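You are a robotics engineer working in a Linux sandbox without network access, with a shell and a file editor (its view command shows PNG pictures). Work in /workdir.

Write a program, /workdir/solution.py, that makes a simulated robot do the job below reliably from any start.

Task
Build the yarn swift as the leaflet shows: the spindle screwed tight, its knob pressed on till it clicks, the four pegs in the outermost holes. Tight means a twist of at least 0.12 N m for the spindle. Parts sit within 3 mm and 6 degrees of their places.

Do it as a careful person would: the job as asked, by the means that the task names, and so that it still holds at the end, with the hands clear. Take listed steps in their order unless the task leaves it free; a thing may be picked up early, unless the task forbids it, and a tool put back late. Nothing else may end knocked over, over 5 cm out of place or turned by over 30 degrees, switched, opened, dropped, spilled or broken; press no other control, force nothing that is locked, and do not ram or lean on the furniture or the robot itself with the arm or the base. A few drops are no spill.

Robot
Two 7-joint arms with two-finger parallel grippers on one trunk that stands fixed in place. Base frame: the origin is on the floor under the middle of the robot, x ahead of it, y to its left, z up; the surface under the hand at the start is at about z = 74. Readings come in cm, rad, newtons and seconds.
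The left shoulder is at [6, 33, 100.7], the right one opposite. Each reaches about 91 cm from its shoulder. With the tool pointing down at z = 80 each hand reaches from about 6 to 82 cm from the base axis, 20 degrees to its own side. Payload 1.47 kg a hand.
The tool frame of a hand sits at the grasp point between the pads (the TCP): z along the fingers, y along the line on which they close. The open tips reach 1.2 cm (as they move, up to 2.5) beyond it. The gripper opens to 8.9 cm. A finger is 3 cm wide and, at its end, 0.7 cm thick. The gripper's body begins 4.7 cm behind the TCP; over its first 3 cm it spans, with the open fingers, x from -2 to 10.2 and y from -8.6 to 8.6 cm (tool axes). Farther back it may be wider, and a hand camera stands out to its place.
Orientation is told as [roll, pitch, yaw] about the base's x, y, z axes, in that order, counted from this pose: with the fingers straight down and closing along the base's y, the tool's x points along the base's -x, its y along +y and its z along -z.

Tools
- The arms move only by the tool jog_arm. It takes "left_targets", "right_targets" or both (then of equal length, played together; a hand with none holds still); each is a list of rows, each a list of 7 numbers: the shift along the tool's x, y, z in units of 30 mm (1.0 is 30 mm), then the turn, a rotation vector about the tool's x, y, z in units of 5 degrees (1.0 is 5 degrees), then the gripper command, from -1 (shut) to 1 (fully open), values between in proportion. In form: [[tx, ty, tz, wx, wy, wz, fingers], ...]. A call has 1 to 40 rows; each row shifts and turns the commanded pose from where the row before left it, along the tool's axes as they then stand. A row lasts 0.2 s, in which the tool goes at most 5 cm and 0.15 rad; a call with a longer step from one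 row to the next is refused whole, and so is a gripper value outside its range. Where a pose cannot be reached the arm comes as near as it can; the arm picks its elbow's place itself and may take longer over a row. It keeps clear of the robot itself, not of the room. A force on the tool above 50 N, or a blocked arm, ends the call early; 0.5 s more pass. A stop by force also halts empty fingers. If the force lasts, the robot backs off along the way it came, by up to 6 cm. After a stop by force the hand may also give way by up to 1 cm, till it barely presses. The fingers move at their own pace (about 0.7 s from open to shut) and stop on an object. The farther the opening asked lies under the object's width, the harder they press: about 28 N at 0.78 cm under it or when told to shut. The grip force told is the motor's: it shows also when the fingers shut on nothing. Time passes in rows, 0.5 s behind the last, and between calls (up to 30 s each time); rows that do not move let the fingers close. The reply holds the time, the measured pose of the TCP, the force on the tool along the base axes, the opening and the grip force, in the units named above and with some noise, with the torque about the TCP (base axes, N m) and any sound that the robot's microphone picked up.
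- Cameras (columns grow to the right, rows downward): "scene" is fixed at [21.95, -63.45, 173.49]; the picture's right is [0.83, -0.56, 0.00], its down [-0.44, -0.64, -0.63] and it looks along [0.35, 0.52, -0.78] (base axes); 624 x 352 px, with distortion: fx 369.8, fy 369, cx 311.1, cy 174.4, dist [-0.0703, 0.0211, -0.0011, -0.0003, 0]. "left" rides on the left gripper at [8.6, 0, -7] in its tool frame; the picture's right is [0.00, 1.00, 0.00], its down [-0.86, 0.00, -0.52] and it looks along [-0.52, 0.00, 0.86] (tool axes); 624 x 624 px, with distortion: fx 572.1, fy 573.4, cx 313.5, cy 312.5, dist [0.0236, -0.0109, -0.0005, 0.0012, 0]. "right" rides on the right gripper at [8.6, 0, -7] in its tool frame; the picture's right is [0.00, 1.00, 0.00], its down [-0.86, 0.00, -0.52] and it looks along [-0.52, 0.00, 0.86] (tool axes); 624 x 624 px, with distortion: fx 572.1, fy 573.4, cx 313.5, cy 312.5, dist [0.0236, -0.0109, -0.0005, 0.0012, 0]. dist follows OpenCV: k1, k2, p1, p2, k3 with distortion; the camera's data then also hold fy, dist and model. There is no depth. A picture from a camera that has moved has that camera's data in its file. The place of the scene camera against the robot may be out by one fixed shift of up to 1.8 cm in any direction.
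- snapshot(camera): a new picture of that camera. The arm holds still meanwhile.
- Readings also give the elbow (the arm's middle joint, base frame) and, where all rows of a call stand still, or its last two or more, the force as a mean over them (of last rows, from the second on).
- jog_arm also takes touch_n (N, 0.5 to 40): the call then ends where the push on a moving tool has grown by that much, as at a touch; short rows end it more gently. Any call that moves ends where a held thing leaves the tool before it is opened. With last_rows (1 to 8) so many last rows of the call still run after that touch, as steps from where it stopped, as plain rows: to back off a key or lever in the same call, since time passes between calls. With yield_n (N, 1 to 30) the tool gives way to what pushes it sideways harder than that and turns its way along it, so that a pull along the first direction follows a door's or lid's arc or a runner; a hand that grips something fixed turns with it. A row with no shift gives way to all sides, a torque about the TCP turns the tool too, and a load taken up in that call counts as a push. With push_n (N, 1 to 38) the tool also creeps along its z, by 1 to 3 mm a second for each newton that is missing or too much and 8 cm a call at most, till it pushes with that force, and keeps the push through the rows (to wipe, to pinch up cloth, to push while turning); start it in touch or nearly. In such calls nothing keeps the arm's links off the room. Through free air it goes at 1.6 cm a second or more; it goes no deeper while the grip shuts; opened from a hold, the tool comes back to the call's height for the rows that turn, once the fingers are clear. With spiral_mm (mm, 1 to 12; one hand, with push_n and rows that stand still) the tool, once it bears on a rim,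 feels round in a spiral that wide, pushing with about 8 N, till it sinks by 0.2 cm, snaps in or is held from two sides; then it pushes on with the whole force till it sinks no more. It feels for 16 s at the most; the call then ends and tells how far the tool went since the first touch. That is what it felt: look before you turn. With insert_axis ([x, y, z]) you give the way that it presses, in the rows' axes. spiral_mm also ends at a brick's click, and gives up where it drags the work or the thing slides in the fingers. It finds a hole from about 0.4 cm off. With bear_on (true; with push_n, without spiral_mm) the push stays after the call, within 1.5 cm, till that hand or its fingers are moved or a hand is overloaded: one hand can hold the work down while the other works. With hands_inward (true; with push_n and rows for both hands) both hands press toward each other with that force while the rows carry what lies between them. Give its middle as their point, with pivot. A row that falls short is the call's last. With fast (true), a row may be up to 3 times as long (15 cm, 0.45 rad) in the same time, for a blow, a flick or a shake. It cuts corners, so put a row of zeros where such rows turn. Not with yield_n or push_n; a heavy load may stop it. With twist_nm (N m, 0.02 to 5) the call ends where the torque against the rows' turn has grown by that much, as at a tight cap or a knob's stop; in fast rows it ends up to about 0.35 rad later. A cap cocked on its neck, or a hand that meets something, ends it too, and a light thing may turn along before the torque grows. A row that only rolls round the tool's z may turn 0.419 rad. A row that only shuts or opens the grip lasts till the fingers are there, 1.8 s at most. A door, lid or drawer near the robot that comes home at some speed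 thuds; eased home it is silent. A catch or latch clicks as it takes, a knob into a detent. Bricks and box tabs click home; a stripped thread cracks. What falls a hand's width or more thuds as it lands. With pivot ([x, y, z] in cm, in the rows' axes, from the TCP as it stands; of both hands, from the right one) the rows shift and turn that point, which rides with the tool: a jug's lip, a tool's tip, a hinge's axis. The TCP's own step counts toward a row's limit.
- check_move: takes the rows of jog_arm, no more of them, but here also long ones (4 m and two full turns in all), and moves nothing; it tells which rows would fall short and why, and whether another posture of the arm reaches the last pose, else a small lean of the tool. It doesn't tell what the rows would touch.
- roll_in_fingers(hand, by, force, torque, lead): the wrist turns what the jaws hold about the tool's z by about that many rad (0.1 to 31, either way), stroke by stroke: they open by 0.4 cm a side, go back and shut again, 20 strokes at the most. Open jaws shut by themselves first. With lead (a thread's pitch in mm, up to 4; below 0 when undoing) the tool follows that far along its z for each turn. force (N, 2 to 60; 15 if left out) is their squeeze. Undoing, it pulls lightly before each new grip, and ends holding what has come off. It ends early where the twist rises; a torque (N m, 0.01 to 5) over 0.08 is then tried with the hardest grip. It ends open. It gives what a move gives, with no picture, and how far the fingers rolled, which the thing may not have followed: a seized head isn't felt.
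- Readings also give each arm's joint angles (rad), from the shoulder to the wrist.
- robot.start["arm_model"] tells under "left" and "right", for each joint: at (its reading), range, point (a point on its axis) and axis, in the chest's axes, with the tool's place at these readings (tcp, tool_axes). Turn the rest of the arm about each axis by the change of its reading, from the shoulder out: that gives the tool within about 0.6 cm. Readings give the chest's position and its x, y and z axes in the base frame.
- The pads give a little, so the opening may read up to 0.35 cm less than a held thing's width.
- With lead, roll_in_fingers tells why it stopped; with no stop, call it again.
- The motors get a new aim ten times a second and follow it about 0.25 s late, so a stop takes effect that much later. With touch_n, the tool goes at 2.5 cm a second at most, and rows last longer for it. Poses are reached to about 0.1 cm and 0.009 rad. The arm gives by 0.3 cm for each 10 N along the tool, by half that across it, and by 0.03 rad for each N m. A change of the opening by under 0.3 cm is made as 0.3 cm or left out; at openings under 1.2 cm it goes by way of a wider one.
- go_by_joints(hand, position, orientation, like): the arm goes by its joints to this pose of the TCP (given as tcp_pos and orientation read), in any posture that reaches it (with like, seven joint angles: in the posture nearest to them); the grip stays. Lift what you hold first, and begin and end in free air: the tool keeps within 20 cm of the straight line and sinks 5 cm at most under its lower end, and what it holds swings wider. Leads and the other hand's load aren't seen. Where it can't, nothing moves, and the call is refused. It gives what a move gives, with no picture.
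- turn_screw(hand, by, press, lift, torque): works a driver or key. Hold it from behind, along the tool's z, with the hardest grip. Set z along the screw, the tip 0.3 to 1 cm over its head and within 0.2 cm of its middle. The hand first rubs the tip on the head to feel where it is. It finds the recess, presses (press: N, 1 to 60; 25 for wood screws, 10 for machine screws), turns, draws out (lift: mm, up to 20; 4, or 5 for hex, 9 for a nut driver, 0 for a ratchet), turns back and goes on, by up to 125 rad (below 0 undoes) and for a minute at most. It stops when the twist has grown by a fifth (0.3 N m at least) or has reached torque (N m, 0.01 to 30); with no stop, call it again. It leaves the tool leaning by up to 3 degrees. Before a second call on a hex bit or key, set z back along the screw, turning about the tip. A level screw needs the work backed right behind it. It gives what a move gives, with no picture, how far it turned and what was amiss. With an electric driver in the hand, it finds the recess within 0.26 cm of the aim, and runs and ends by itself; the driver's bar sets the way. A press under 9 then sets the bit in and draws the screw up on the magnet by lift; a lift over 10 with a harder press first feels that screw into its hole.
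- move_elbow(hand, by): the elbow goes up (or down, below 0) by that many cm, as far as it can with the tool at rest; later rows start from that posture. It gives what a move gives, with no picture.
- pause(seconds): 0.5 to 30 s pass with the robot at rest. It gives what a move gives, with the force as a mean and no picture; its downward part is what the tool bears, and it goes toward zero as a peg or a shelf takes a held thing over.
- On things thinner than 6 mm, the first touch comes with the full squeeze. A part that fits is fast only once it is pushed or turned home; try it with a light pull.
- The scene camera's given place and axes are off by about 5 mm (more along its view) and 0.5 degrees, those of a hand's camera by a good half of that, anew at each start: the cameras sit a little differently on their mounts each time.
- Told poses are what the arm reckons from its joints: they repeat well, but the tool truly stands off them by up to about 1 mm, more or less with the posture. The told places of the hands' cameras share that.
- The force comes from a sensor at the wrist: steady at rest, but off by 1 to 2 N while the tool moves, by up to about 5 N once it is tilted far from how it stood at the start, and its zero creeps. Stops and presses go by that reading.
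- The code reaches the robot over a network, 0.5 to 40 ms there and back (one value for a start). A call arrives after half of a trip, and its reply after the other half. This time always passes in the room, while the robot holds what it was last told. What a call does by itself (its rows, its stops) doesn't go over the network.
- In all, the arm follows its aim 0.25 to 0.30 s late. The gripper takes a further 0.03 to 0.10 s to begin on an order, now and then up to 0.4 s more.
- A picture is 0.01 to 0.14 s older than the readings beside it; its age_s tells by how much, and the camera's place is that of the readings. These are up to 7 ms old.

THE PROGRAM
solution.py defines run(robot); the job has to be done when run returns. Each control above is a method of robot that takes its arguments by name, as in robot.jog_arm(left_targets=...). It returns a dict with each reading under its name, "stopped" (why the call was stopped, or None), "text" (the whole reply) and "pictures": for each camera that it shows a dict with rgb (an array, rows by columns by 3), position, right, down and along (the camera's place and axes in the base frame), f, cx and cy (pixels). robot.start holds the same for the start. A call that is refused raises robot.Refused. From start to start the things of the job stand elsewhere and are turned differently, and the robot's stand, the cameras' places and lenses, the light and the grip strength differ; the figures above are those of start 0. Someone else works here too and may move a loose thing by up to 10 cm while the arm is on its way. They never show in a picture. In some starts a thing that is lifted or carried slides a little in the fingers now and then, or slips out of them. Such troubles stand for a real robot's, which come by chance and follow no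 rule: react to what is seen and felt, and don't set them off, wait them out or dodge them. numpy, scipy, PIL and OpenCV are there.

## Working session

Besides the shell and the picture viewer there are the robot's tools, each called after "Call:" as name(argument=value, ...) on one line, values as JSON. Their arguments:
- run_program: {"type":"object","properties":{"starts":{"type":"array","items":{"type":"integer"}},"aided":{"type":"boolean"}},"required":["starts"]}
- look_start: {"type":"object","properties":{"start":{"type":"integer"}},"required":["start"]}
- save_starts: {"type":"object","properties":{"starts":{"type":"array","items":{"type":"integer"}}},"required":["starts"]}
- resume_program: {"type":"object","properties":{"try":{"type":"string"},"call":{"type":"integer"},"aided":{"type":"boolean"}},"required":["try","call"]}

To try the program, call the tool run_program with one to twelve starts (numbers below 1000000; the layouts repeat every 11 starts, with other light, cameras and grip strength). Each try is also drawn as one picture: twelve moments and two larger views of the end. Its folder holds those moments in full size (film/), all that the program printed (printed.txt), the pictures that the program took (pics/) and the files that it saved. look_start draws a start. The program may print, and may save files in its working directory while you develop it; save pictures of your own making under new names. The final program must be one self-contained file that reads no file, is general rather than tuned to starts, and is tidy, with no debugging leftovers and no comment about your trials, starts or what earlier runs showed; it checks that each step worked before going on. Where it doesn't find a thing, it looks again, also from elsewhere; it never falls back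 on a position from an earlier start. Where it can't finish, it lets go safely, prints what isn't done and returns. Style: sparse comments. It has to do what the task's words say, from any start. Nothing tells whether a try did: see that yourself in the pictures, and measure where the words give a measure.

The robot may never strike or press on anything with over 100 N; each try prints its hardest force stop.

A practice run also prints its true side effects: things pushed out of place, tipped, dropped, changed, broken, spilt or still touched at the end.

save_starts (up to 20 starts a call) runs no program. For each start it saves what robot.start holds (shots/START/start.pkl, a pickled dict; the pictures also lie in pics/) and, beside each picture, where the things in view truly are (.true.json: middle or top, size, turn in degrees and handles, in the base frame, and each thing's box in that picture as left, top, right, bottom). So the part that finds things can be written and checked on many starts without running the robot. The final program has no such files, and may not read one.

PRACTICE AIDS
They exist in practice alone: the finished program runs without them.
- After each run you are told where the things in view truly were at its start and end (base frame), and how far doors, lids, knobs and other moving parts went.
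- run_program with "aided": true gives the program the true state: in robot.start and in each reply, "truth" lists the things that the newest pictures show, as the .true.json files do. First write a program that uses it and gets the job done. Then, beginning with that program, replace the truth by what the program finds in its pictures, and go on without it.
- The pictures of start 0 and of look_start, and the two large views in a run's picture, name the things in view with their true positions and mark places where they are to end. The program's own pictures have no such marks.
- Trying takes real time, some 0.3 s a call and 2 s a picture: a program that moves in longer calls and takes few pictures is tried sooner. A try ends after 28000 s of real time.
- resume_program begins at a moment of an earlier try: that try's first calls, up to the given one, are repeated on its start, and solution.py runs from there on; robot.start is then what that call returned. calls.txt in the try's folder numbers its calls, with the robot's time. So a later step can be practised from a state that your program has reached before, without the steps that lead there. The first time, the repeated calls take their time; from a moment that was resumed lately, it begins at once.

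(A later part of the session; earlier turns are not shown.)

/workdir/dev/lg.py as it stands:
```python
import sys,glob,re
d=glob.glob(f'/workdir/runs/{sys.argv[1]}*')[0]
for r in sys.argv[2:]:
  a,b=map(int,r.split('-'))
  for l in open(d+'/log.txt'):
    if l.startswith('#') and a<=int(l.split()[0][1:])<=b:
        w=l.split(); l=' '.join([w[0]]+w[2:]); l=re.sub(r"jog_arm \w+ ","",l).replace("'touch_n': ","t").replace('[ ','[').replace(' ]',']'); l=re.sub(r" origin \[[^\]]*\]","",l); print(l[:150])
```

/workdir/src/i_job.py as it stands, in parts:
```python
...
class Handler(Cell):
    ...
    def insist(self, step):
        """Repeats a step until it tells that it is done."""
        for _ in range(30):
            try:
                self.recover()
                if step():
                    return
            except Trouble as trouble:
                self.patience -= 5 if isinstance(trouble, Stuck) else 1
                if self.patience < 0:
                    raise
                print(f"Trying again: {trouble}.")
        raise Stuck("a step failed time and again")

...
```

```bash
cd /workdir && cat src/g_plan.py
```

```text
# ---------------------------------------------------------------- grips and routes

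HOVER, SPARE, HOP, FAIR = 4.5, 0.9, 2.5, 5.0
# Where on the pads a part is held: offset across the fingers, distance from their tips, and cost.
PADS = [(0, 1.3, 0), (0, 0.7, 0.3), (0.8, 0.6, 0.8), (-0.8, 0.6, 0.8), (1.0, 0.45, 1.5), (-1.0, 0.45, 1.5)]
RING_PADS = [(0, 0.3, 0), (0.9, 0.15, 0.8), (-0.9, 0.15, 0.8), (1.1, 0.05, 1.4), (-1.1, 0.05, 1.4)]
BAR_PADS = [(0, 0.72, 0), (0, 0.45, 0.4), (0, 0.15, 1.0)]
SLIGHT, STEEP, ACROSS = (0, 10, 20, 30), (0, 15, 30, 45), (30, 40, 50, 60, 75, 90, 110, 130)
# For each part: (x, z) of the contact, width there, the tool's angles to the part's axis, pads, and cost.
HOLDS = {
    "cross foot": [((x, 0.9), 3.6, SLIGHT, BAR_PADS, 0.5 * (abs(x) - 3.8)) for x in (-7, -3.8, 3.8, 7)],
    "blue arm": [((x, 0.9), 3.0, SLIGHT, BAR_PADS, 0.7 * (abs(x) - 3.5)) for x in (-7, -3.5, 3.5, 7)],
    "washer": [((0, 0.42), 4.1, SLIGHT + (45, 60), RING_PADS, 0)],
    "hub disc": [((0, 0.42), 3.4, SLIGHT + (45, 60), RING_PADS, 0)],
    "spindle": [((0, 5.6), 1.4, (0, 15) + ACROSS, PADS, 0), ((0, 2.6), 3.0, ACROSS, PADS, 0.6)],
    "knob": [((0, 0.9), 2.7, range(0, 180, 15), PADS[1:4], -0.3)],
    "peg": [((0, 8.6), 2.0, STEEP, PADS[:2], 0), ((0, 4.7), 1.3, ACROSS, PADS, 0), ((0, 6.0), 1.3, ACROSS, PADS[:2], 0.2),
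            ((0, 8.6), 2.0, ACROSS[3:], PADS[1:], 2.5), ((0, 1.7), 2.4, ACROSS[2:], PADS[1:], 2.5)],
    "crank pin": [((0, 4.6), 0.8, (0, 15) + ACROSS, PADS, 0), ((0, 4.0), 0.8, ACROSS, RING_PADS[:3], 1.5),
                  ((0, 1.8), 1.8, ACROSS, PADS[1:], 2)],
    "crank grip": [((0, 2.0), 2.1, STEEP + (60, 75, 90), PADS, 0)],
}
HOLDS["white arm"] = HOLDS["blue arm"]


class Grips:
    """Ways to hold a part: the tool's poses in the part's frame, with their widths and costs."""

    def __init__(self, poses, widths, costs):
        self.poses, self.widths, self.costs = poses, np.array(widths), np.array(costs, float)
        self.sideways = np.abs(stack(poses)[1][:, 2, 2]) < 0.8


@functools.lru_cache(None)
def grips_of(kind):
    found = []
    for (x, z), width, angles, pads, cost in HOLDS[kind]:
        balls = hand_balls(round(width + SPARE, 1))
        tilts = sorted({side * a * DEG for a in angles for side in (-1, 1)})
        for tilt, (offset, depth, pad_cost) in itertools.product(tilts, pads):
            for R in [tool_axes(0, tilt)] + [tool_axes(np.pi, tilt)] * (not SHAPES[kind].round):
                tool = Pose([x, 0, z] - R @ [offset, 0, finger_reach(width) - depth], R)
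                centres = np.concatenate([tool.back(distance)(balls[:, :3]) for distance in (0, 1, 2, 3)])
                if (SHAPES[kind].distance(centres) - np.tile(balls[:, 3], 4)).min() > 0.25:
                    found.append((tool, width, cost + pad_cost))
    return Grips(*zip(*found))


def equivalents(kind, pose):
    """The poses in which a part fills the same room; those of a round part begin with its y level."""
    if not SHAPES[kind].round:
        return [pose] if kind == "white arm" else [pose, pose @ level([0, 0, 0], np.pi)]
    across = np.cross(Z, pose.axis) if norm(pose.axis[:2]) > 0.12 else np.cross(pose.axis, X)
    first = Pose(pose.p, np.c_[np.cross(unit(across), pose.axis), unit(across), pose.axis])
    ends = [first]
    if kind in ("washer", "hub disc", "crank grip"):
        ends.append(first.turned(turn(np.pi * unit(across)), first(SHAPES[kind].middle)))
    return [end @ level([0, 0, 0], spin) for end in ends for spin in np.arange(36) * np.pi / 18]


def strain(arm, p, R):
    """How hard tool poses are for the arm, by its reach, its last joint and the other arm's base."""
    wrist, roll = arm.chain.rough(p, R)
    far, roll = norm(wrist), np.abs(roll)
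    apart = norm((p - 25 * R[..., 2] - arm.chain.shoulder * [1, -1, 1])[..., :2])
    cost = sum((np.maximum(excess, 0) / scale) ** 2
               for excess, scale in ((far - 58, 5), (36 - far, 6), (roll - 2, 0.5), (30 - apart, 6)))
    return np.where((far < 63.5) & (roll < 2.5) & (apart > 22), cost + 0.06 * roll ** 2, np.inf)


def way_out(entry, slide=np.zeros(3)):
    """The shifts through which a gripped part is taken away: just off the ground, along the slide, and up."""
    along = [0.45 * Z + share * slide for share in np.linspace(0, 1, int(np.ceil(norm(slide) / 1.5)) + 1)]
    return np.array(along + [slide + up * Z for up in np.arange(1.5, max(entry + 3, 6.5), 1.5)])


def slides(thing, things):
    """Level shifts, shortest first, after which the part can be lifted clear of the arms above it."""
    points = np.maximum(thing.pose(thing.shape.points[spaced(len(thing.shape.points), 300)]), [-np.inf, -np.inf, TABLE + 0.1])
    others = [other for other in things if other is not thing]
    above = [other for other in others if "arm" in other.kind and other.pose.p[2] > max(thing.middle[2], BOARD_TOP + 3)]
    ways = [heading(i * np.pi / 6) for i in range(12)]
    for length in (0, 1.5, 3, 4.5, 7, 10):
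        for way in list(ways) if length else [X]:
            gaps = clearance(points + way_out(0, length * way)[:, None], 0, above)
            if gaps.min() > 0.4 and not length:
                yield np.zeros(3)
            elif gaps.min() > 0.4 and clearance(points + way_out(0, length * way)[1:, None], 0, others).min() > 0.1:
                ways = [other for other in ways if other is not way or length < 4]
                yield length * way


def crowding(p, R, width, shifts, things, ease):
    """A cost for how close the hand comes to things on its ways in and out; infinite where it would touch."""
    shut, wide = hand_balls(round(width, 1)), hand_balls(round(width + SPARE, 1))
    steps = [(shut, 0, 0 * Z), (wide, 0, 0 * Z), (wide, 0, 0.45 * Z)]
    steps += [(wide, back, 0.2 * Z) for back in (1.5, 3, HOVER)] + [(shut, 0, shift) for shift in shifts]
    cost, live = np.zeros(len(p)), np.arange(len(p))
    for balls, back, shift in steps:
        if len(live):
            centres = placed(balls, p[live] - back * R[live, :, 2] + shift, R[live])
            gap = clearance(centres, balls[:, 3] + 0.4 * (balls[:, 3] > 1) - ease, things, 0.6)
            tight = np.where(gap < 0.14, np.inf, 12 * (0.6 - gap) ** 2) if shift[2] else np.where(gap < 0.04, np.inf, 0)
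            cost[live] = np.maximum(cost[live], tight)
            live = live[np.isfinite(cost[live])]
    return cost


def efforts(arms, p, R, widths, shifts, things, ease=0.0):
    """For each arm, the cost of working at each of the tool poses."""
    lean, slant = np.arccos(np.clip(-R[:, 2, 2], -1, 1)), np.abs(R[:, 2, 1])
    posture = np.where((lean < 75 * DEG) & (slant < 0.72), (lean / 0.9) ** 2 + 5 * slant ** 2, np.inf)
    costs = np.array([posture + np.maximum(strain(arm, p, R), strain(arm, p - HOVER * R[..., 2], R)) for arm in arms])
    for width in np.unique(widths):
        live = np.flatnonzero(np.isfinite(costs.min(0)) & (widths == width))
        costs[:, live] += crowding(p[live], R[live], width, shifts, things, ease)
    return costs


class Stances:
    """For each arm and grip, the best tool pose that holds a part at a pose, and its cost."""

    def __init__(self, arms, thing, grips, pose, entry, things, favour=None, ease=0.0, slide=np.zeros(3)):
        things = [other for other in things if other is not thing]
        (frame_p, frame_R), (grip_p, grip_R) = stack(equivalents(thing.kind, pose)), stack(grips.poses)
        p, R = placed(grip_p, frame_p, frame_R).reshape(-1, 3), (frame_R[:, None] @ grip_R).reshape(-1, 3, 3)
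        costs = efforts(arms, p, R, np.tile(grips.widths, len(frame_p)), way_out(entry, slide), things, ease)
        for arm, cost in zip(arms, costs):
            if favour:
                cost += favour(arm, p, R)
            table = cost.reshape(len(frame_p), -1)
            table[np.argsort(np.argsort(table, 0), 0) > 2] = np.inf
            live = np.flatnonzero(np.isfinite(cost))
            if len(live):
                cost[live[~arm.reaches(p[live], R[live], things)]] = np.inf
        costs = costs.reshape(len(arms), len(frame_p), -1)
        self.costs, self.best = costs.min(1), costs.argmin(1) * len(grip_p) + np.arange(len(grip_p))
        self.p, self.R = p, R

    def tool(self, arm, grip):
        return Pose(self.p[self.best[arm, grip]], self.R[self.best[arm, grip]])


def pickup(arms, thing, things, favour=None):
    """The least cost of picking a part up, the stances, and the slide that they are made for."""
    options = []
    for slide in itertools.islice(slides(thing, things), 10):
        here = Stances(arms, thing, grips_of(thing.kind), thing.pose, thing.entry, things, favour, slide=slide)
        options.append(((here.costs + grips_of(thing.kind).costs).min() + 0.2 * norm(slide), here, slide))
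        if options[-1][0] < FAIR:
            break
    return min(options, key=lambda option: option[0], default=(np.inf, None, None))


def nudges(arms, thing, things):
    """Ways (cost, arm, tool's pose, slide) to shove a part into the open with the shut fingertips."""
    shape, others = thing.shape, [other for other in things if other is not thing]
    points, tips = thing.pose(shape.points[spaced(len(shape.points), 200)]), hand_balls(0.0)
    tips, floor, lengths = tips[tips[:, 2] > 0], points[:, 2].min(), np.r_[0:7:0.5, 7:32:1.5]
    anchors = np.unique((thing.pose(shape.middle * np.array([[0.3], [1], [1.7]])) * [1, 1, 0]).round(), axis=0)
    frames = np.array([turn(Z * yaw * DEG) @ turn(Y * lean * DEG) @ TOOL_DOWN @ turn(Z * roll * DEG) for yaw in range(0, 360, 15)
                       for lean in (0, 20, 40, 55) for roll in range(0, 360 if lean else 1, 90)])
    ends = placed(tips, np.zeros((len(frames), 3)), frames)
    lowest = ends[..., 2] - tips[:, 3] < (ends[..., 2] - tips[:, 3]).min(1, keepdims=True) + 0.1
    nose = np.sum((ends - tips[:, 3:] * Z) * lowest[..., None], 1) / lowest.sum(1)[:, None]
    for way in (heading(i * np.pi / 6) for i in range(12)):
        shifts = lengths[:, None] * way
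        gaps = clearance(points + 0.2 * Z + shifts[:, None], 0, others)
        free = np.cumprod(gaps > min(gaps[0], 0.15) - 0.15 - 0.02 * lengths) * on_table(thing.middle + shifts, 4)
        if free.sum() < 4:
            continue
        room = np.array([np.mean(clearance((points + shift)[:, None] + 4 * Z, 0, others[1:], 5)) for shift in shifts])
        end = np.argmax(free * (room + np.minimum(lengths, 3) - 0.05 * lengths))
        slide = shifts[end]
        after = min(pickup(arms, thing.at(thing.pose.moved(slide)), others)[0], 14) - room[end]
        for retreat, cost in (-way, 0), (unit(Z - way), 1), (unit(Z - 0.3 * way), 2.5), (unit(Z + 0.3 * way), 3.5):
            p = ((anchors + (floor + 0.3) * Z)[:, None] - nose).reshape(-1, 3)
            R = np.tile(frames, (len(anchors), 1, 1))
            for _ in range(25):
                gaps = (shape.distance(thing.pose.local(placed(tips, p, R))) - tips[:, 3]).min(1)
                p = p + (np.maximum(0.1 - gaps, 0.1) * (gaps < 0.05))[:, None] * retreat
            costs = efforts(arms, p, R, np.zeros(len(p)), way_out(0, slide), others) + np.where(gaps < 0.3, 0, np.inf)
            for arm, row in zip(arms, costs):
                best = np.argsort(row)[:8]
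                reached = arm.reaches(p[best], R[best], others) & arm.reaches(p[best] + slide, R[best], others)
                for i in best[np.isfinite(row[best]) & reached][:1]:
                    yield after + cost + row[i], arm, Pose(p[i] - 0.35 * retreat[2] * Z, R[i]), slide


class Station:
    """A place for a part on a support; entry is how far the part goes into it or onto it."""

    def __init__(self, support, local, entry=0.0, cost=0.0, rocks=False):
        self.support, self.local, self.entry, self.cost, self.rocks = support, local, entry, cost, rocks

    @property
    def pose(self):
        return self.support.pose @ self.local

    @property
    def mouth(self):
        return self.pose.p + self.entry * Z


def footprint_gap(thing, other):
    """The distance between two things as seen from above."""
    hulls = [cv2.convexHull(np.float32(t.pose(t.shape.points)[:, :2])) for t in (thing, other)]
    return min(-cv2.pointPolygonTest(hull, point.tolist(), True) for hull, points in (hulls, hulls[::-1])
               for point in np.linspace(points[:, 0], np.roll(points[:, 0], 1, 0), 12).reshape(-1, 2))


def waypoints(thing, things):
    """Stations, clear of the swift, where a part may wait or be gripped anew."""
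    kind, shape, board = thing.kind, thing.shape, things[0]
    others = [other for other in things[1:] if other is not thing]
    holes = [(other, Pose([x, 0, top])) for other in others if not other.shape.round
             for x, radius, _, top in other.shape.bores if radius == 0.54 and ("rack" in other.kind or abs(x) == 9.5)]
    holes = [(rack, mouth) for rack, mouth in holes if not overlap(Thing("knob", rack.pose @ mouth.moved(0.3 * Z)), others, 0)]
    headings = [turn(Z * yaw) for yaw in np.arange(8) * np.pi / 4]
    stations, rests = [], [(turn(Z * np.pi / 2), 8, 0.0)]
    if kind in ("peg", "crank pin", "spindle"):
        depth = 2.0 if kind == "spindle" else 1.5
        stations = [Station(rack, mouth.moved(-depth * Z), depth) for rack, mouth in holes if "rack" in rack.kind]
        rests = [(R @ turn(Y * RESTS[kind][1] * DEG), 2, 1.0) for R in headings]
    elif kind == "crank grip":
        rests += [(R @ turn(Y * 90 * DEG), 1, 1.0) for R in headings[:4]]
    elif kind == "knob":
        holes.sort(key=lambda hole: (hole[0].pose @ hole[1]).p[0])
        cradles = [R @ turn(Y * tilt * DEG) for R in headings for tilt in (80, 105)]
        stations = [Station(rack, mouth @ Pose(1.29 * Z - R @ KNOB_CENTRE, R)) for rack, mouth in holes[:3] for R in cradles]
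    if kind in ("knob", "washer", "hub disc"):
        rests += [(R @ turn(Y * 25 * DEG), 1, 0.5) for R in headings]
    for R, count, cost in rests:
        offset = R @ shape.middle * [1, 1, 0] + (shape.points @ R[2]).min() * Z
        spots = [Station(board, Pose([x, y, 0] - offset, R), cost=cost + extra)
                 for y in (0, -8, 8, -16, 16, -26, 26) for x, extra in ((-22.5, 0), (-27, 0.7))]
        free = (spot for spot in spots if all(footprint_gap(thing.at(spot.pose), other) > 3 for other in others))
        stations += itertools.islice(free, count)
    return stations


class Route:
    """The cheapest way of a part to one of its goals, by way of other stations if need be."""

    def __init__(self, arms, thing, goals, things, direct=False):
        self.arms, self.thing, self.goals, self.things, self.grips = arms, thing, goals, things, grips_of(thing.kind)
        self.stations, self.tables, self.widened = [], [], direct
        self.add(goals)

    def add(self, stations):
        self.stations += stations
        self.tables += [Stances(self.arms, self.thing, self.grips, station.pose, station.entry, self.things).costs
                        for station in stations]
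        hops = np.array([self.hops(table, station.pose).min((1, 2)) for station, table in zip(self.stations, self.tables)])
        self.onward = np.where(np.arange(len(hops)) < len(self.goals), 0.0, np.inf)
        for _ in range(3):
            self.onward = np.minimum(self.onward, HOP + (hops + self.onward).min(1))

    def hops(self, table, pose):
        """The cost of carrying the part from the pose to each station, for each arm and grip."""
        extras = np.array([station.cost + 2 * FAIR * station.rocks * self.grips.sideways for station in self.stations])
        costs = table + self.grips.costs + self.tables + extras[:, None]
        if self.thing.kind == "knob" and pose.axis[2] < 0.89:
            costs[[station.entry > 0 for station in self.stations]] = np.inf
        return costs

    def first_move(self, favour=None):
        """The arm, the tool's pose, the grip's index and the station for the next move, or None."""
        thing, self.cost = self.thing, np.inf
        cost, here, self.slide = pickup(self.arms, thing, self.things, favour)
        if not np.isfinite(cost):
            return None
        totals = self.hops(here.costs, thing.pose) + self.onward[:, None, None]
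        if totals.min() > FAIR and not self.widened:
            self.widened = True
            self.add(waypoints(thing, self.things))
            totals = self.hops(here.costs, thing.pose) + self.onward[:, None, None]
        station, arm, grip = np.unravel_index(np.argmin(totals), totals.shape)
        self.cost = totals.min()
        return (self.arms[arm], here.tool(arm, grip), grip, self.stations[station]) if np.isfinite(self.cost) else None
```

```bash
cd /workdir && cat src/h_cell.py
```

```text
# ---------------------------------------------------------------- keeping track

PARTS = ["foot", "blue arm", "white arm", "cross foot", "peg", "peg", "peg", "peg", "washer", "hub disc", "knob",
         "crank grip", "spindle", "crank pin"]
SHIFT = [0.2, 0.2, 0.1, 1e-4, 1e-4, 1e-4]
IN_HAND = [0.05, 0.03, 0.05, 0.015, 0.03, 0.015]
IN_HOLE = [0.1, 0.1, 0.1, 0.04, 0.04, 0.02]


def overlook(arm, x, y, swivel=0.0, distance=42):
    R = tool_axes(np.pi + swivel * arm.side, (25 if x > 50 else 10) * DEG)
    return Pose([x, y, BOARD_TOP] - R @ CAMERA([0, 0, distance]), R)


def overlooks(arm, swivel=0.0, distance=42):
    """Poses from which the arm's camera covers its half of the table."""
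    spots = (70, 50), (70, 28), (70, 6), (45, 6), (45, 28), (45, 50)
    return [overlook(arm, x, y * arm.side, swivel, distance) for x, y in spots]


def showing(views, thing, others):
    """The views that show enough of the thing to judge it."""
    return [view for view in views if len(view.outline(thing, others)[0]) >
            min(150, 0.5 * len(thing.shape.contour(thing.pose.local(view.pose.p))[0]))]


def sweep(things, views, turns, about, shifts, others=()):
    """The best score and motion of the things as one body, among all these turns about a point and shifts."""
    trials = []
    for R in turns:
        motion = Pose().turned(R, about)
        moved = [thing.at(motion @ thing.pose) for thing in things]
        scores = merit(sum(evidence(thing, shifts, view, moved + list(others)) for thing in moved for view in views))
        trials.append((scores.max(), motion.moved(shifts[np.argmax(scores)])))
    return max(trials, key=lambda trial: trial[0])


def move(things, motion):
    for thing in things:
        thing.pose = motion @ thing.pose


class Cell:
    """The two arms and what is known of the things on the table."""

    def __init__(self, robot):
        self.robot, self.reading, self.heard = robot, robot.start, ""
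        self.arms = [Arm(self, name) for name in ("left", "right")]
        self.parts = [Thing(kind, Pose([*TABLE_MIDDLE, TABLE])) for kind in PARTS]
        self.things, self.lost, self.refuted = [], list(self.parts), []
        self.foot = self.parts[0]
        self.base, self.rotor = [self.foot], []

    @property
    def free(self):
        """The parts that lie about."""
        taken = self.base + self.rotor + [arm.held for arm in self.arms]
        return [thing for thing in self.things if thing.loose and thing not in taken]

    def but(self, *things):
        return [thing for thing in self.things if thing not in things]

    @property
    def nearest_arm(self):
        return min(self.arms, key=lambda arm: norm(self.foot.pose.p - arm.chain.shoulder))

    def make_way_for(self, arm):
        for other in self.arms:
            if other is not arm and other.pose.gap(other.rest)[0] > 5:
                other.glide(other.rest)

    def lose(self, thing):
        self.things.remove(thing)
        self.lost.append(thing)
        if thing in self.rotor:
            self.rotor.remove(thing)

    def refute(self, thing):
        self.refuted.append(thing.at(thing.pose))
        self.lose(thing)

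    def survey(self):
        for arm in self.arms:
            arm.jump(arm.rest)
        views = []
        for arm in self.arms:
            pictures = []
            for pose in overlooks(arm):
                arm.travel(pose, OPEN)
                pictures.append(arm.picture())
                if len(pictures) == 1:
                    fingers = [arm.view(pictures[0])]
                    for opening in 6.6, 4.4, 2.2:
                        arm.fingers(opening)
                        fingers.append(arm.view())
                    arm.mount = camera_mount(fingers)
            arm.tint = white_balance([arm.view(picture) for picture in pictures])
            views += [arm.view(picture) for picture in pictures]
        self.things += find_board(views)
        register(views, self.things)
        self.seek(views, SURE)
        self.search(views)

    def seek(self, views, least):
        """Takes the lost parts back among the known things as far as the pictures show them."""
        for thing in list(self.lost):
            if thing.station and thing.station.entry and self.on_station(thing, views) > least:
                self.lost.remove(thing)
                self.things.append(thing)
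        for kind in sorted({thing.kind for thing in self.lost}, key=PARTS.index):
            wanted = [thing for thing in self.lost if thing.kind == kind]
            for found in find(list(wanted), views, self.things, least, self.refuted):
                thing = min(wanted, key=lambda thing: norm(thing.middle - found.middle))
                thing.pose, thing.entry, thing.station = found.pose, 0.0, None
                wanted.remove(thing)
                self.lost.remove(thing)
                self.things.append(thing)

    def search(self, views=()):
        """Looks for the lost parts, first around their last places, then all over the table and from other sides."""
        views = list(views)
        for swivel, distance in [(0.0, 42)][len(views):] + [(0.7, 36), (-0.7, 39)]:
            spots = [(arm, pose) for arm in self.arms for pose in overlooks(arm, swivel, distance)
                     if self.lost and arm.reaches(*stack([pose]), self.things)[0] and arm.room([pose], self.things)[0] > 1]
            spots.sort(key=lambda spot: norm(spot[1](CAMERA([0, 0, distance])) - self.lost[0].middle))
            for batch in spots[:3], spots[3:]:
                if not self.lost:
                    return
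                for arm, pose in sorted(batch, key=lambda spot: spot[0].name):
                    arm.travel(pose, OPEN)
                    views.append(arm.view())
                    register(views[-1:], self.things)
                self.follow_swift(views[-len(batch):])
                self.review(views[-len(batch):])
                self.seek(views, SURE)
            self.seek(views, LIKELY)
        if self.lost:
            raise Stuck(f"the {self.lost[0].kind} is nowhere to be seen")

    def on_station(self, thing, views):
        """Fits a part to the pictures on the way into its station; returns how well they agree."""
        station, others, trials = thing.station, self.but(thing), []
        heights = np.arange(0, station.entry + 0.3, 0.1)[:, None] * Z
        turns = [turn(Z * yaw * DEG) for yaw in (np.arange(-90, 90, 1.5) if thing.kind == "blue arm" else [0])]
        for shifts in None, heights, (heights[:, None] + grid(X, Y, 0.45, 0.15)).reshape(-1, 3):
            trial = thing.at(station.pose)
            if trials:
                move([trial], sweep([trial], views, turns, station.pose.p, shifts, others)[1])
            fit([trial], views, IN_HOLE, (8, 5, 3), others)
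            trials.append((agreement(trial, views, others), 0.08 * bool(trials), trial.pose))
            if trials[-1][0] > SURE:
                break
        quality, _, pose = max(trials, key=lambda trial: trial[0] - trial[1])
        if quality > LIKELY:
            thing.pose, thing.entry = pose, max(station.mouth[2] - pose.p[2], 0.01)
        return quality

    def follow_swift(self, views):
        """Brings the base, which may slide, and the rotor, which turns on it, up to date; False if they are gone."""
        def refit():
            fit(group, shaded, [play, play, 0.08, 1e-4, 1e-4, 0.05], (14, 9, 6, 4, 3), self.things, Pose(self.foot.pose.p))
            sums = sum(close_evidence(thing, shaded, self.things) for thing in group[:2])
            return merit(sums) if sums[1] > 70 and sums[3] > 15 else 1.0

        for group, play in (self.base, 0.3), (self.rotor, 0.05):
            if self.foot in self.things and group:
                hub, before, shaded = self.foot.pose.p, group[0].pose, [view.shaded() for view in views]
                quality = refit()
                if quality < 0.4:
                    span, shifts = (45, grid(X, Y, 11, 0.35)) if group is self.base else (90, np.zeros((1, 3)))
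                    turns = [turn(Z * yaw * DEG) for yaw in np.arange(-span, span + 1, 1.5)]
                    score, motion = sweep(group[:2], shaded, turns, hub, shifts, self.base if group is self.rotor else ())
                    fitted = group[0].pose
                    move(group, motion)
                    swept = refit() if score > LIKELY else 0.0
                    if swept < max(quality + 0.15, 0.45):
                        move(group, (fitted if quality > 0.2 else before) @ group[0].pose.inv())
                        if quality < 0.2:
                            return False
                # The base cannot rise, nor the rotor leave its hub: what looks like that is the arm's error.
                error = (before.p - group[0].pose.p) * (Z if group is self.base else 1)
                move(group + views, Pose(error))
                if group is self.base:
                    move(self.rotor, Pose(self.foot.pose.p - hub))
        return True

    def review(self, views, focus=None):
        """Checks the loose parts in view against the pictures; those that are not where they were count as lost."""
        for thing in self.free + self.rotor[2:]:
            steep = [view for view in views if view.commands(thing.middle)]
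            seeing = views if thing is focus else showing(steep, thing, self.things)
            if seeing and (thing is focus or agreement(thing, seeing, self.things) < 0.4):
                before, refit = thing.pose, shifted if thing.kind == "knob" else settled
                quality = self.on_station(thing, seeing) if thing.entry else refit(thing, seeing, self.things)
                if quality < (0.4 if thing is focus else LIKELY):
                    thing.pose = before
                    self.refute(thing)

    def check_hold(self, arm, view):
        """Corrects how the part sits in the fingers by the picture, and blanks the part out of it."""
        pads, expected = view.tool @ Pose([0, 0, finger_reach(arm.span) - 0.7]), arm.held.at(view.tool @ arm.hold)
        views, sight, trials = [view.shaded().baring(expected)], unit(pads.p - view.pose.p), []
        # A slide along the line of sight hardly shows, so only slides across it, down, or out of the fingers are tried.
        ways = np.array([np.cross(pads.R[:, 1], sight), pads.axis, Z - pads.R[:, 1] * pads.R[2, 1]])
        slides = (ways * np.arange(-1.2, 1.21, 0.06)[:, None, None]).reshape(-1, 3)
        least = close_evidence(expected, views)[1]
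        for doubt, axis, most in (0.0, X, 0), (0.1, X, 0), (0.18, X, 7), (0.24, Y, 20):
            trial = expected.at(expected.pose)
            if doubt:
                turns = [turn(pads.R @ axis * tilt * DEG) for tilt in range(-most, most + 1, 2)]
                move([trial], sweep([trial], views, turns, pads.p, slides)[1])
            fit([trial], views, IN_HAND, (8, 5, 3), frame=pads)
            sums, slide = close_evidence(trial, views), (trial.pose @ expected.pose.inv())(pads.p) - pads.p
            trials.append((merit(np.maximum(sums, [0, 0.85 * least, 0, 0])) - doubt - 0.3 * abs(slide @ sight), trial))
            if trials[-1][0] > 0.65 or doubt and trial.kind == "knob":
                break
        thing = max(trials, key=lambda pair: pair[0])[1]
        arm.hold = view.tool.inv() @ thing.pose
        view.open = view.open * (1 - cv2.dilate(view.silhouettes([thing]), disc(4)))

    def correct(self, arm, views, things, reaches, window=None):
        """Shifts the views, and the arm's reckoning with them, so that the things lie where they are known to."""
        copies = [thing.at(thing.pose) for thing in things]
        point = arm.pose.p if window is None else window
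        parts = [(view if window is None else view.around(window, 3.0)).shaded() for view in views]
        move(views, fit(copies, parts, SHIFT, reaches, copies + self.but(arm.held, *things), Pose(point)).inv())
        arm.trust(views[-1])

    def beside(self, arm, hover, opening):
        """A pose for a second picture: to one side of the hover pose, and higher than a standing peg."""
        things, poses = self.but(arm.held), []
        balls = arm.balls(None if arm.held else round(opening, 1))
        for side, up in itertools.product((8, -8, 5, -5), (0, 3)):
            pose = hover.back(2).moved(side * hover.R[:, 1])
            while (pose(balls[:, :3])[:, 2] - balls[:, 3]).min() < ABOVE_PEGS:
                pose = pose.back(0.5).moved(0.15 * Z)
            poses.append(pose.back(up))
        p, R = stack(poses)
        costs = strain(arm, p, R) + np.repeat([0, 0, 1.5, 1.5], 2) + np.tile([0, 0.7], 4) + 0.01 * norm(p - arm.pose.p)
        costs[(clearance(placed(balls, p, R), balls[:, 3], things) < 1.2) | ~arm.reaches(p, R, things)] = np.inf
        return poses[np.argmin(costs)] if np.isfinite(costs.min()) else hover.back(3)

    def look(self, arm, poses, opening=None):
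        """Takes pictures from the poses and squares the arm's reckoning with the things that lie still."""
        views = []
        for pose in poses:
            arm.travel(pose, opening)
            views.append(arm.view())
            if arm.held:
                self.check_hold(arm, views[-1])
        self.correct(arm, views, self.but(arm.held, *self.base, *self.rotor), (10, 6, 4, 3))
        return views

    def overview(self, arm):
        """Pictures of the whole swift from above."""
        x, y, _ = self.foot.pose.p
        spots = (4, 7), (4, -6), (-10, -6), (-10, 7)
        views = self.look(arm, [overlook(arm, x + ahead, y + aside * arm.side) for ahead, aside in spots], OPEN)
        if not self.follow_swift(views):
            raise Trouble("the swift is not to be seen")
        return views

    def inspect(self, arm, poses, opening=None, focus=None):
        """Takes close pictures and brings the things up to date with them."""
        views = self.look(arm, poses, opening)
        if not self.follow_swift(views):
            self.overview(arm)
            raise Moved("the swift has moved")
        arm.trust(views[-1])
        self.review([view.shaded() for view in views], focus)
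        self.seek(views, SURE)
        return views

    def examine(self, knob):
        """Looks at the knob from three sides to tell which way it faces."""
        options = []
        for lean, arm in itertools.product((0, 15 * DEG, 30 * DEG), self.arms):
            outward = knob.middle - arm.chain.shoulder
            frames = [tool_axes(np.arctan2(outward[1], outward[0]) + np.pi, lean) @ turn(Z * roll) for roll in (-2, 0, 2)]
            poses = [Pose(knob.middle - R @ CAMERA([0, 0, 26]), R) for R in frames]
            p, R = stack(poses)
            good = np.isfinite(strain(arm, p, R)) & arm.reaches(p, R, self.things) & (arm.room(poses, self.things, OPEN) > 1)
            options.append((good.sum() - lean - 0.01 * norm(outward), arm, list(itertools.compress(poses, good))))
        _, arm, poses = max(options, key=lambda option: option[0])
        views = [self.inspect(arm, [pose], OPEN)[0].shaded() for pose in poses]
        if views and knob in self.things:
            self.review(views, knob)
        if views and knob in self.things:
            knob.pose = knob_facing(knob, views, self.but(knob))
```

```bash
cd /workdir && python3 dev/lg.py 035_start75 454-630 | cut -c1-220 | head -70; awk 'length>120 {print FILENAME": "FNR": "length}' src/*.py
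```

```text
#454 inspect right 1 offset [-0.07 -0.09 0.01] peg q0.83 at [53.91 -13.83 84.34]
#454 BRING peg [70.81 -40.44 79.68] 1
#454 plan peg 0.2 right w2.0 c0.0 lean15u yaw170 -> blue arm goal
#458 inspect right 2 offset [0.07 -0. 0.02] peg q0.81 at [70.81 -40.44 79.68]
#458 plan peg -1.3 right w2.0 c0.0 lean15u yaw170 -> blue arm goal
#463 taken w 1.92 grip 27.8
#465 hold peg mid [0.01 0.08 0.01] rot [-1.1 0.1 -0.3] q0.78
#467 hold peg mid [-0. 0.01 -0.] rot [-0.1 -0.1 -0.1] q0.84
#467 inspect right 2 offset [-0.01 -0.05 0.01] foot
#467 aim shift [-0.01 -0.01 -0.]
#467 insert lean15u yaw-160 told seat [75.64 -14.07 89.34]
#572 NOT IN off [0.07 -0.13 1.79]
#574 hold peg mid [-0.01 0.01 -0.01] rot [-0.2 -0.1 -0.1] q0.77
#576 hold peg mid [-0. 0.01 -0.] rot [-0.1 0. -0.] q0.77
#576 inspect right 2 offset [0.05 -0.01 0.04] foot
#576 aim shift [-0. 0. 0.]
#576 insert lean15u yaw-171 told seat [75.39 -14.13 89.29]
#626 inserted off [0.16 0.03 0.31]
#630 inspect right 1 offset [0.03 -0.08 0.01] peg q0.81 at [75.94 -13.98 84.37]
#630 BRING peg [79.33 -37.73 79.69] 1
#630 plan peg 0.3 right w2.0 c0.0 lean15u yaw180 -> blue arm goal
src/d_arm.py: 172: 124
src/e_sight.py: 21: 125
src/e_sight.py: 90: 122
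src/e_sight.py: 145: 121
src/f_find.py: 8: 131
src/f_find.py: 128: 126
src/f_find.py: 144: 121
src/f_find.py: 160: 139
src/f_find.py: 167: 129
src/f_find.py: 174: 128
src/f_find.py: 179: 123
src/f_find.py: 214: 127
src/f_find.py: 236: 126
src/f_find.py: 276: 126
src/f_find.py: 281: 130
src/f_find.py: 294: 125
src/f_find.py: 308: 122
src/g_plan.py: 19: 122
src/g_plan.py: 81: 126
src/g_plan.py: 163: 129
src/g_plan.py: 220: 127
src/g_plan.py: 232: 125
src/g_plan.py: 256: 123
src/h_cell.py: 126: 123
src/h_cell.py: 163: 123
src/h_cell.py: 174: 122
src/h_cell.py: 281: 122
src/h_cell.py: 284: 125
src/i_job.py: 5: 128
src/i_job.py: 119: 135
src/i_job.py: 286: 128
src/i_job.py: 320: 121
src/i_job.py: 386: 126
```

```bash
cd /workdir && cat dev/sum.py; cat dev/lg.py; cat /tmp/p.py; diff /tmp/src_r035/i_job.py src/i_job.py
```

```text
import sys,glob,re
for a in sys.argv[1:]:
  for d in sorted(glob.glob(f'/workdir/runs/{a}*')):
    print('==',d.split('/')[-1]); steps=[""]; probes=0; out=[]; last=''
    for l in open(d+'/log.txt'):
        w=l.split(); l=l.rstrip()
        if len(w)<3 or not l.startswith('#'): out.append(l[:150]); continue
        if w[2]=='BRING': kind=l.split('BRING ')[1].split(' [')[0]; steps.append(f"{kind.replace(' ','_')}{w[0]}")
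        elif w[2]=='plan' and l.endswith('via') and not steps[-1].endswith('v'): steps[-1]+='v'
        elif w[2]=='insert': probes=0
        elif w[2]=='jog_arm' and "'touch_n': 3}" in l: probes+=1
        elif w[2]=='jog_arm' and "'push_n': 4" in l: steps[-1]+='s'
        elif w[2]=='jog_arm' and "twist_nm" in l: steps[-1]+='t' if 'torque' not in l else 'T'
        elif w[2]=='inserted': steps[-1]+=f'/{probes}' if probes>1 else ''
        elif w[2]=='hold':
            m=re.findall(r'\[([^\]]*)\]',l); 
            if max(abs(float(x)) for x in m[0].split())>.15 or max(abs(float(x)) for x in m[2].split())>3: out.append(l[:150])
        elif w[2] in('TROUBLE','LOSE','NOT','REFUGE','EXAMINED','SWIVEL','trued','END','Traceback') or w[2]=='FOUND' and int(w[0][1:])>39 or w[2]=='TEXT' and 'snap' not in l:
            k=' '.join(w[2:])
            if w[2]=='TEXT': k='TEXT '+l[l.find('heard') if 'heard' in l else l.find('short')-60:][:110]
            if k!=last: out.append(w[0]+' '+(w[1]+' ' if w[2]=='END' else '')+k[:130])
            last=k
        elif w[2]=='TEXT': steps[-1]+='!'
    print(' '.join(steps)); print('\n'.join(out[:45]))
import sys,glob,re
d=glob.glob(f'/workdir/runs/{sys.argv[1]}*')[0]
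for r in sys.argv[2:]:
  a,b=map(int,r.split('-'))
  for l in open(d+'/log.txt'):
    if l.startswith('#') and a<=int(l.split()[0][1:])<=b:
        w=l.split(); l=' '.join([w[0]]+w[2:]); l=re.sub(r"jog_arm \w+ ","",l).replace("'touch_n': ","t").replace('[ ','[').replace(' ]',']'); l=re.sub(r" origin \[[^\]]*\]","",l); print(l[:150])
import sys
def patch(f, pairs):
    p='/workdir/src/'+f; s=open(p).read()
    for a,b in pairs:
        assert s.count(a)==1,(f,s.count(a),a[:70])
        s=s.replace(a,b)
    open(p,'w').write(s)
33c33
<         self.moving, self.nudged, self.patience = [], [], 25
---
>         self.moving, self.nudged, self.patience = [], [], 40
37c37
<         for _ in range(20):
---
>         for _ in range(30):
157,161c157,165
<             if self.insert(arm, seat, station, PROBES[:count if station.entry and thing.kind not in STOUT else 1]):
<                 thing.station, thing.entry = station, station.entry
<                 self.release(arm)
<                 self.inspect(arm, [arm.pose], focus=thing)
<                 return
---
>             if not self.insert(arm, seat, station, PROBES[:count if station.entry and thing.kind not in STOUT else 1]):
>                 continue
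>             if station.rocks and self.swung_away(arm, station):
>                 arm.run(line(arm.pose, arm.pose.moved((station.entry + 1) * Z), 0.3))
>                 continue
>             thing.station, thing.entry = station, station.entry
>             self.release(arm)
>             self.inspect(arm, [arm.pose], focus=thing)
>             return
163a168,174
>     def swung_away(self, arm, station):
>         """Whether a picture shows that the rotor has turned from under the held part."""
>         mouth, view = station.mouth, arm.view()
>         view.pose = view.pose.moved(arm.offset)
>         self.follow_swift([view])
>         return norm(station.mouth - mouth) > 0.9
> 
201c212
<         for _ in range(60):
---
>         for _ in range(40):
207c218
<             step = 0.05 if left > entry - 0.45 else 0.1 if left > entry - 0.8 else 0.3 if left > 1.1 else 0.15
---
>             step = 0.1 if left > entry - 0.8 else 0.3 if left > 1.1 else 0.15
395a407
>             idle = arm.read("torque")[2]
401c413,414
<             stopped = arm.follow(path, push_n=7, twist_nm=twist)
---
>             wound = np.clip(arm.read("torque")[2] - idle, -0.08, 0.2 * twist)
>             stopped = arm.follow(path, push_n=8, twist_nm=float(twist - wound))
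420c433
<         tight = snug and stroke(36, 0.0175, 0.19)
---
>         tight = snug and stroke(36, 0.0175, 0.2)
```

```bash
cd /workdir && ls runs | sed 's/_.*//' | uniq -c | tr '\n' ' '; echo; grep -h "left the fingers" runs/*/printed.txt | sort | uniq -c | sort -rn; for d in runs/035*; do echo $d $(grep -h "Trying again" $d/printed.txt | sed 's/Trying again: //' | tr '\n' ' '); done
```

```text
      1 002       1 003       1 004       1 005       1 006       3 007       1 008       1 009       1 010       1 011       1 012       1 013       1 014       1 015       1 016       1 017      10 018       1 019       1 020       2 021       1 022       1 023       1 024       1 025       4 026       1 027       8 028      11 029      11 030       1 031       1 032       1 033      11 034      11 035       1 036       1 037       1 038       1 039 
     13 Trying again: the peg left the fingers.
      5 Trying again: the spindle left the fingers.
      5 Trying again: the cross foot left the fingers.
      4 Trying again: the knob left the fingers.
      2 Trying again: the crank pin left the fingers.
      2 Trying again: the crank grip left the fingers.
      1 Trying again: the washer left the fingers.
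      1 Trying again: the hub disc left the fingers.
      1 Trying again: the blue arm left the fingers.
runs/035_start69 the cross foot left the fingers. the cross foot left the fingers. the cross foot left the fingers. the knob left the fingers.
runs/035_start70
runs/035_start71 the fingers did not close on the washer as planned.
runs/035_start72 the crank grip left the fingers.
runs/035_start73
runs/035_start74 the spindle left the fingers. there is no room to set the peg down. the peg left the fingers.
runs/035_start75 the fingers did not close on the washer as planned.
runs/035_start76
runs/035_start77
runs/035_start78 the spindle left the fingers.
runs/035_start79 the cross foot left the fingers. the peg left the fingers. the peg left the fingers. the peg left the fingers. the crank pin left the fingers.
```

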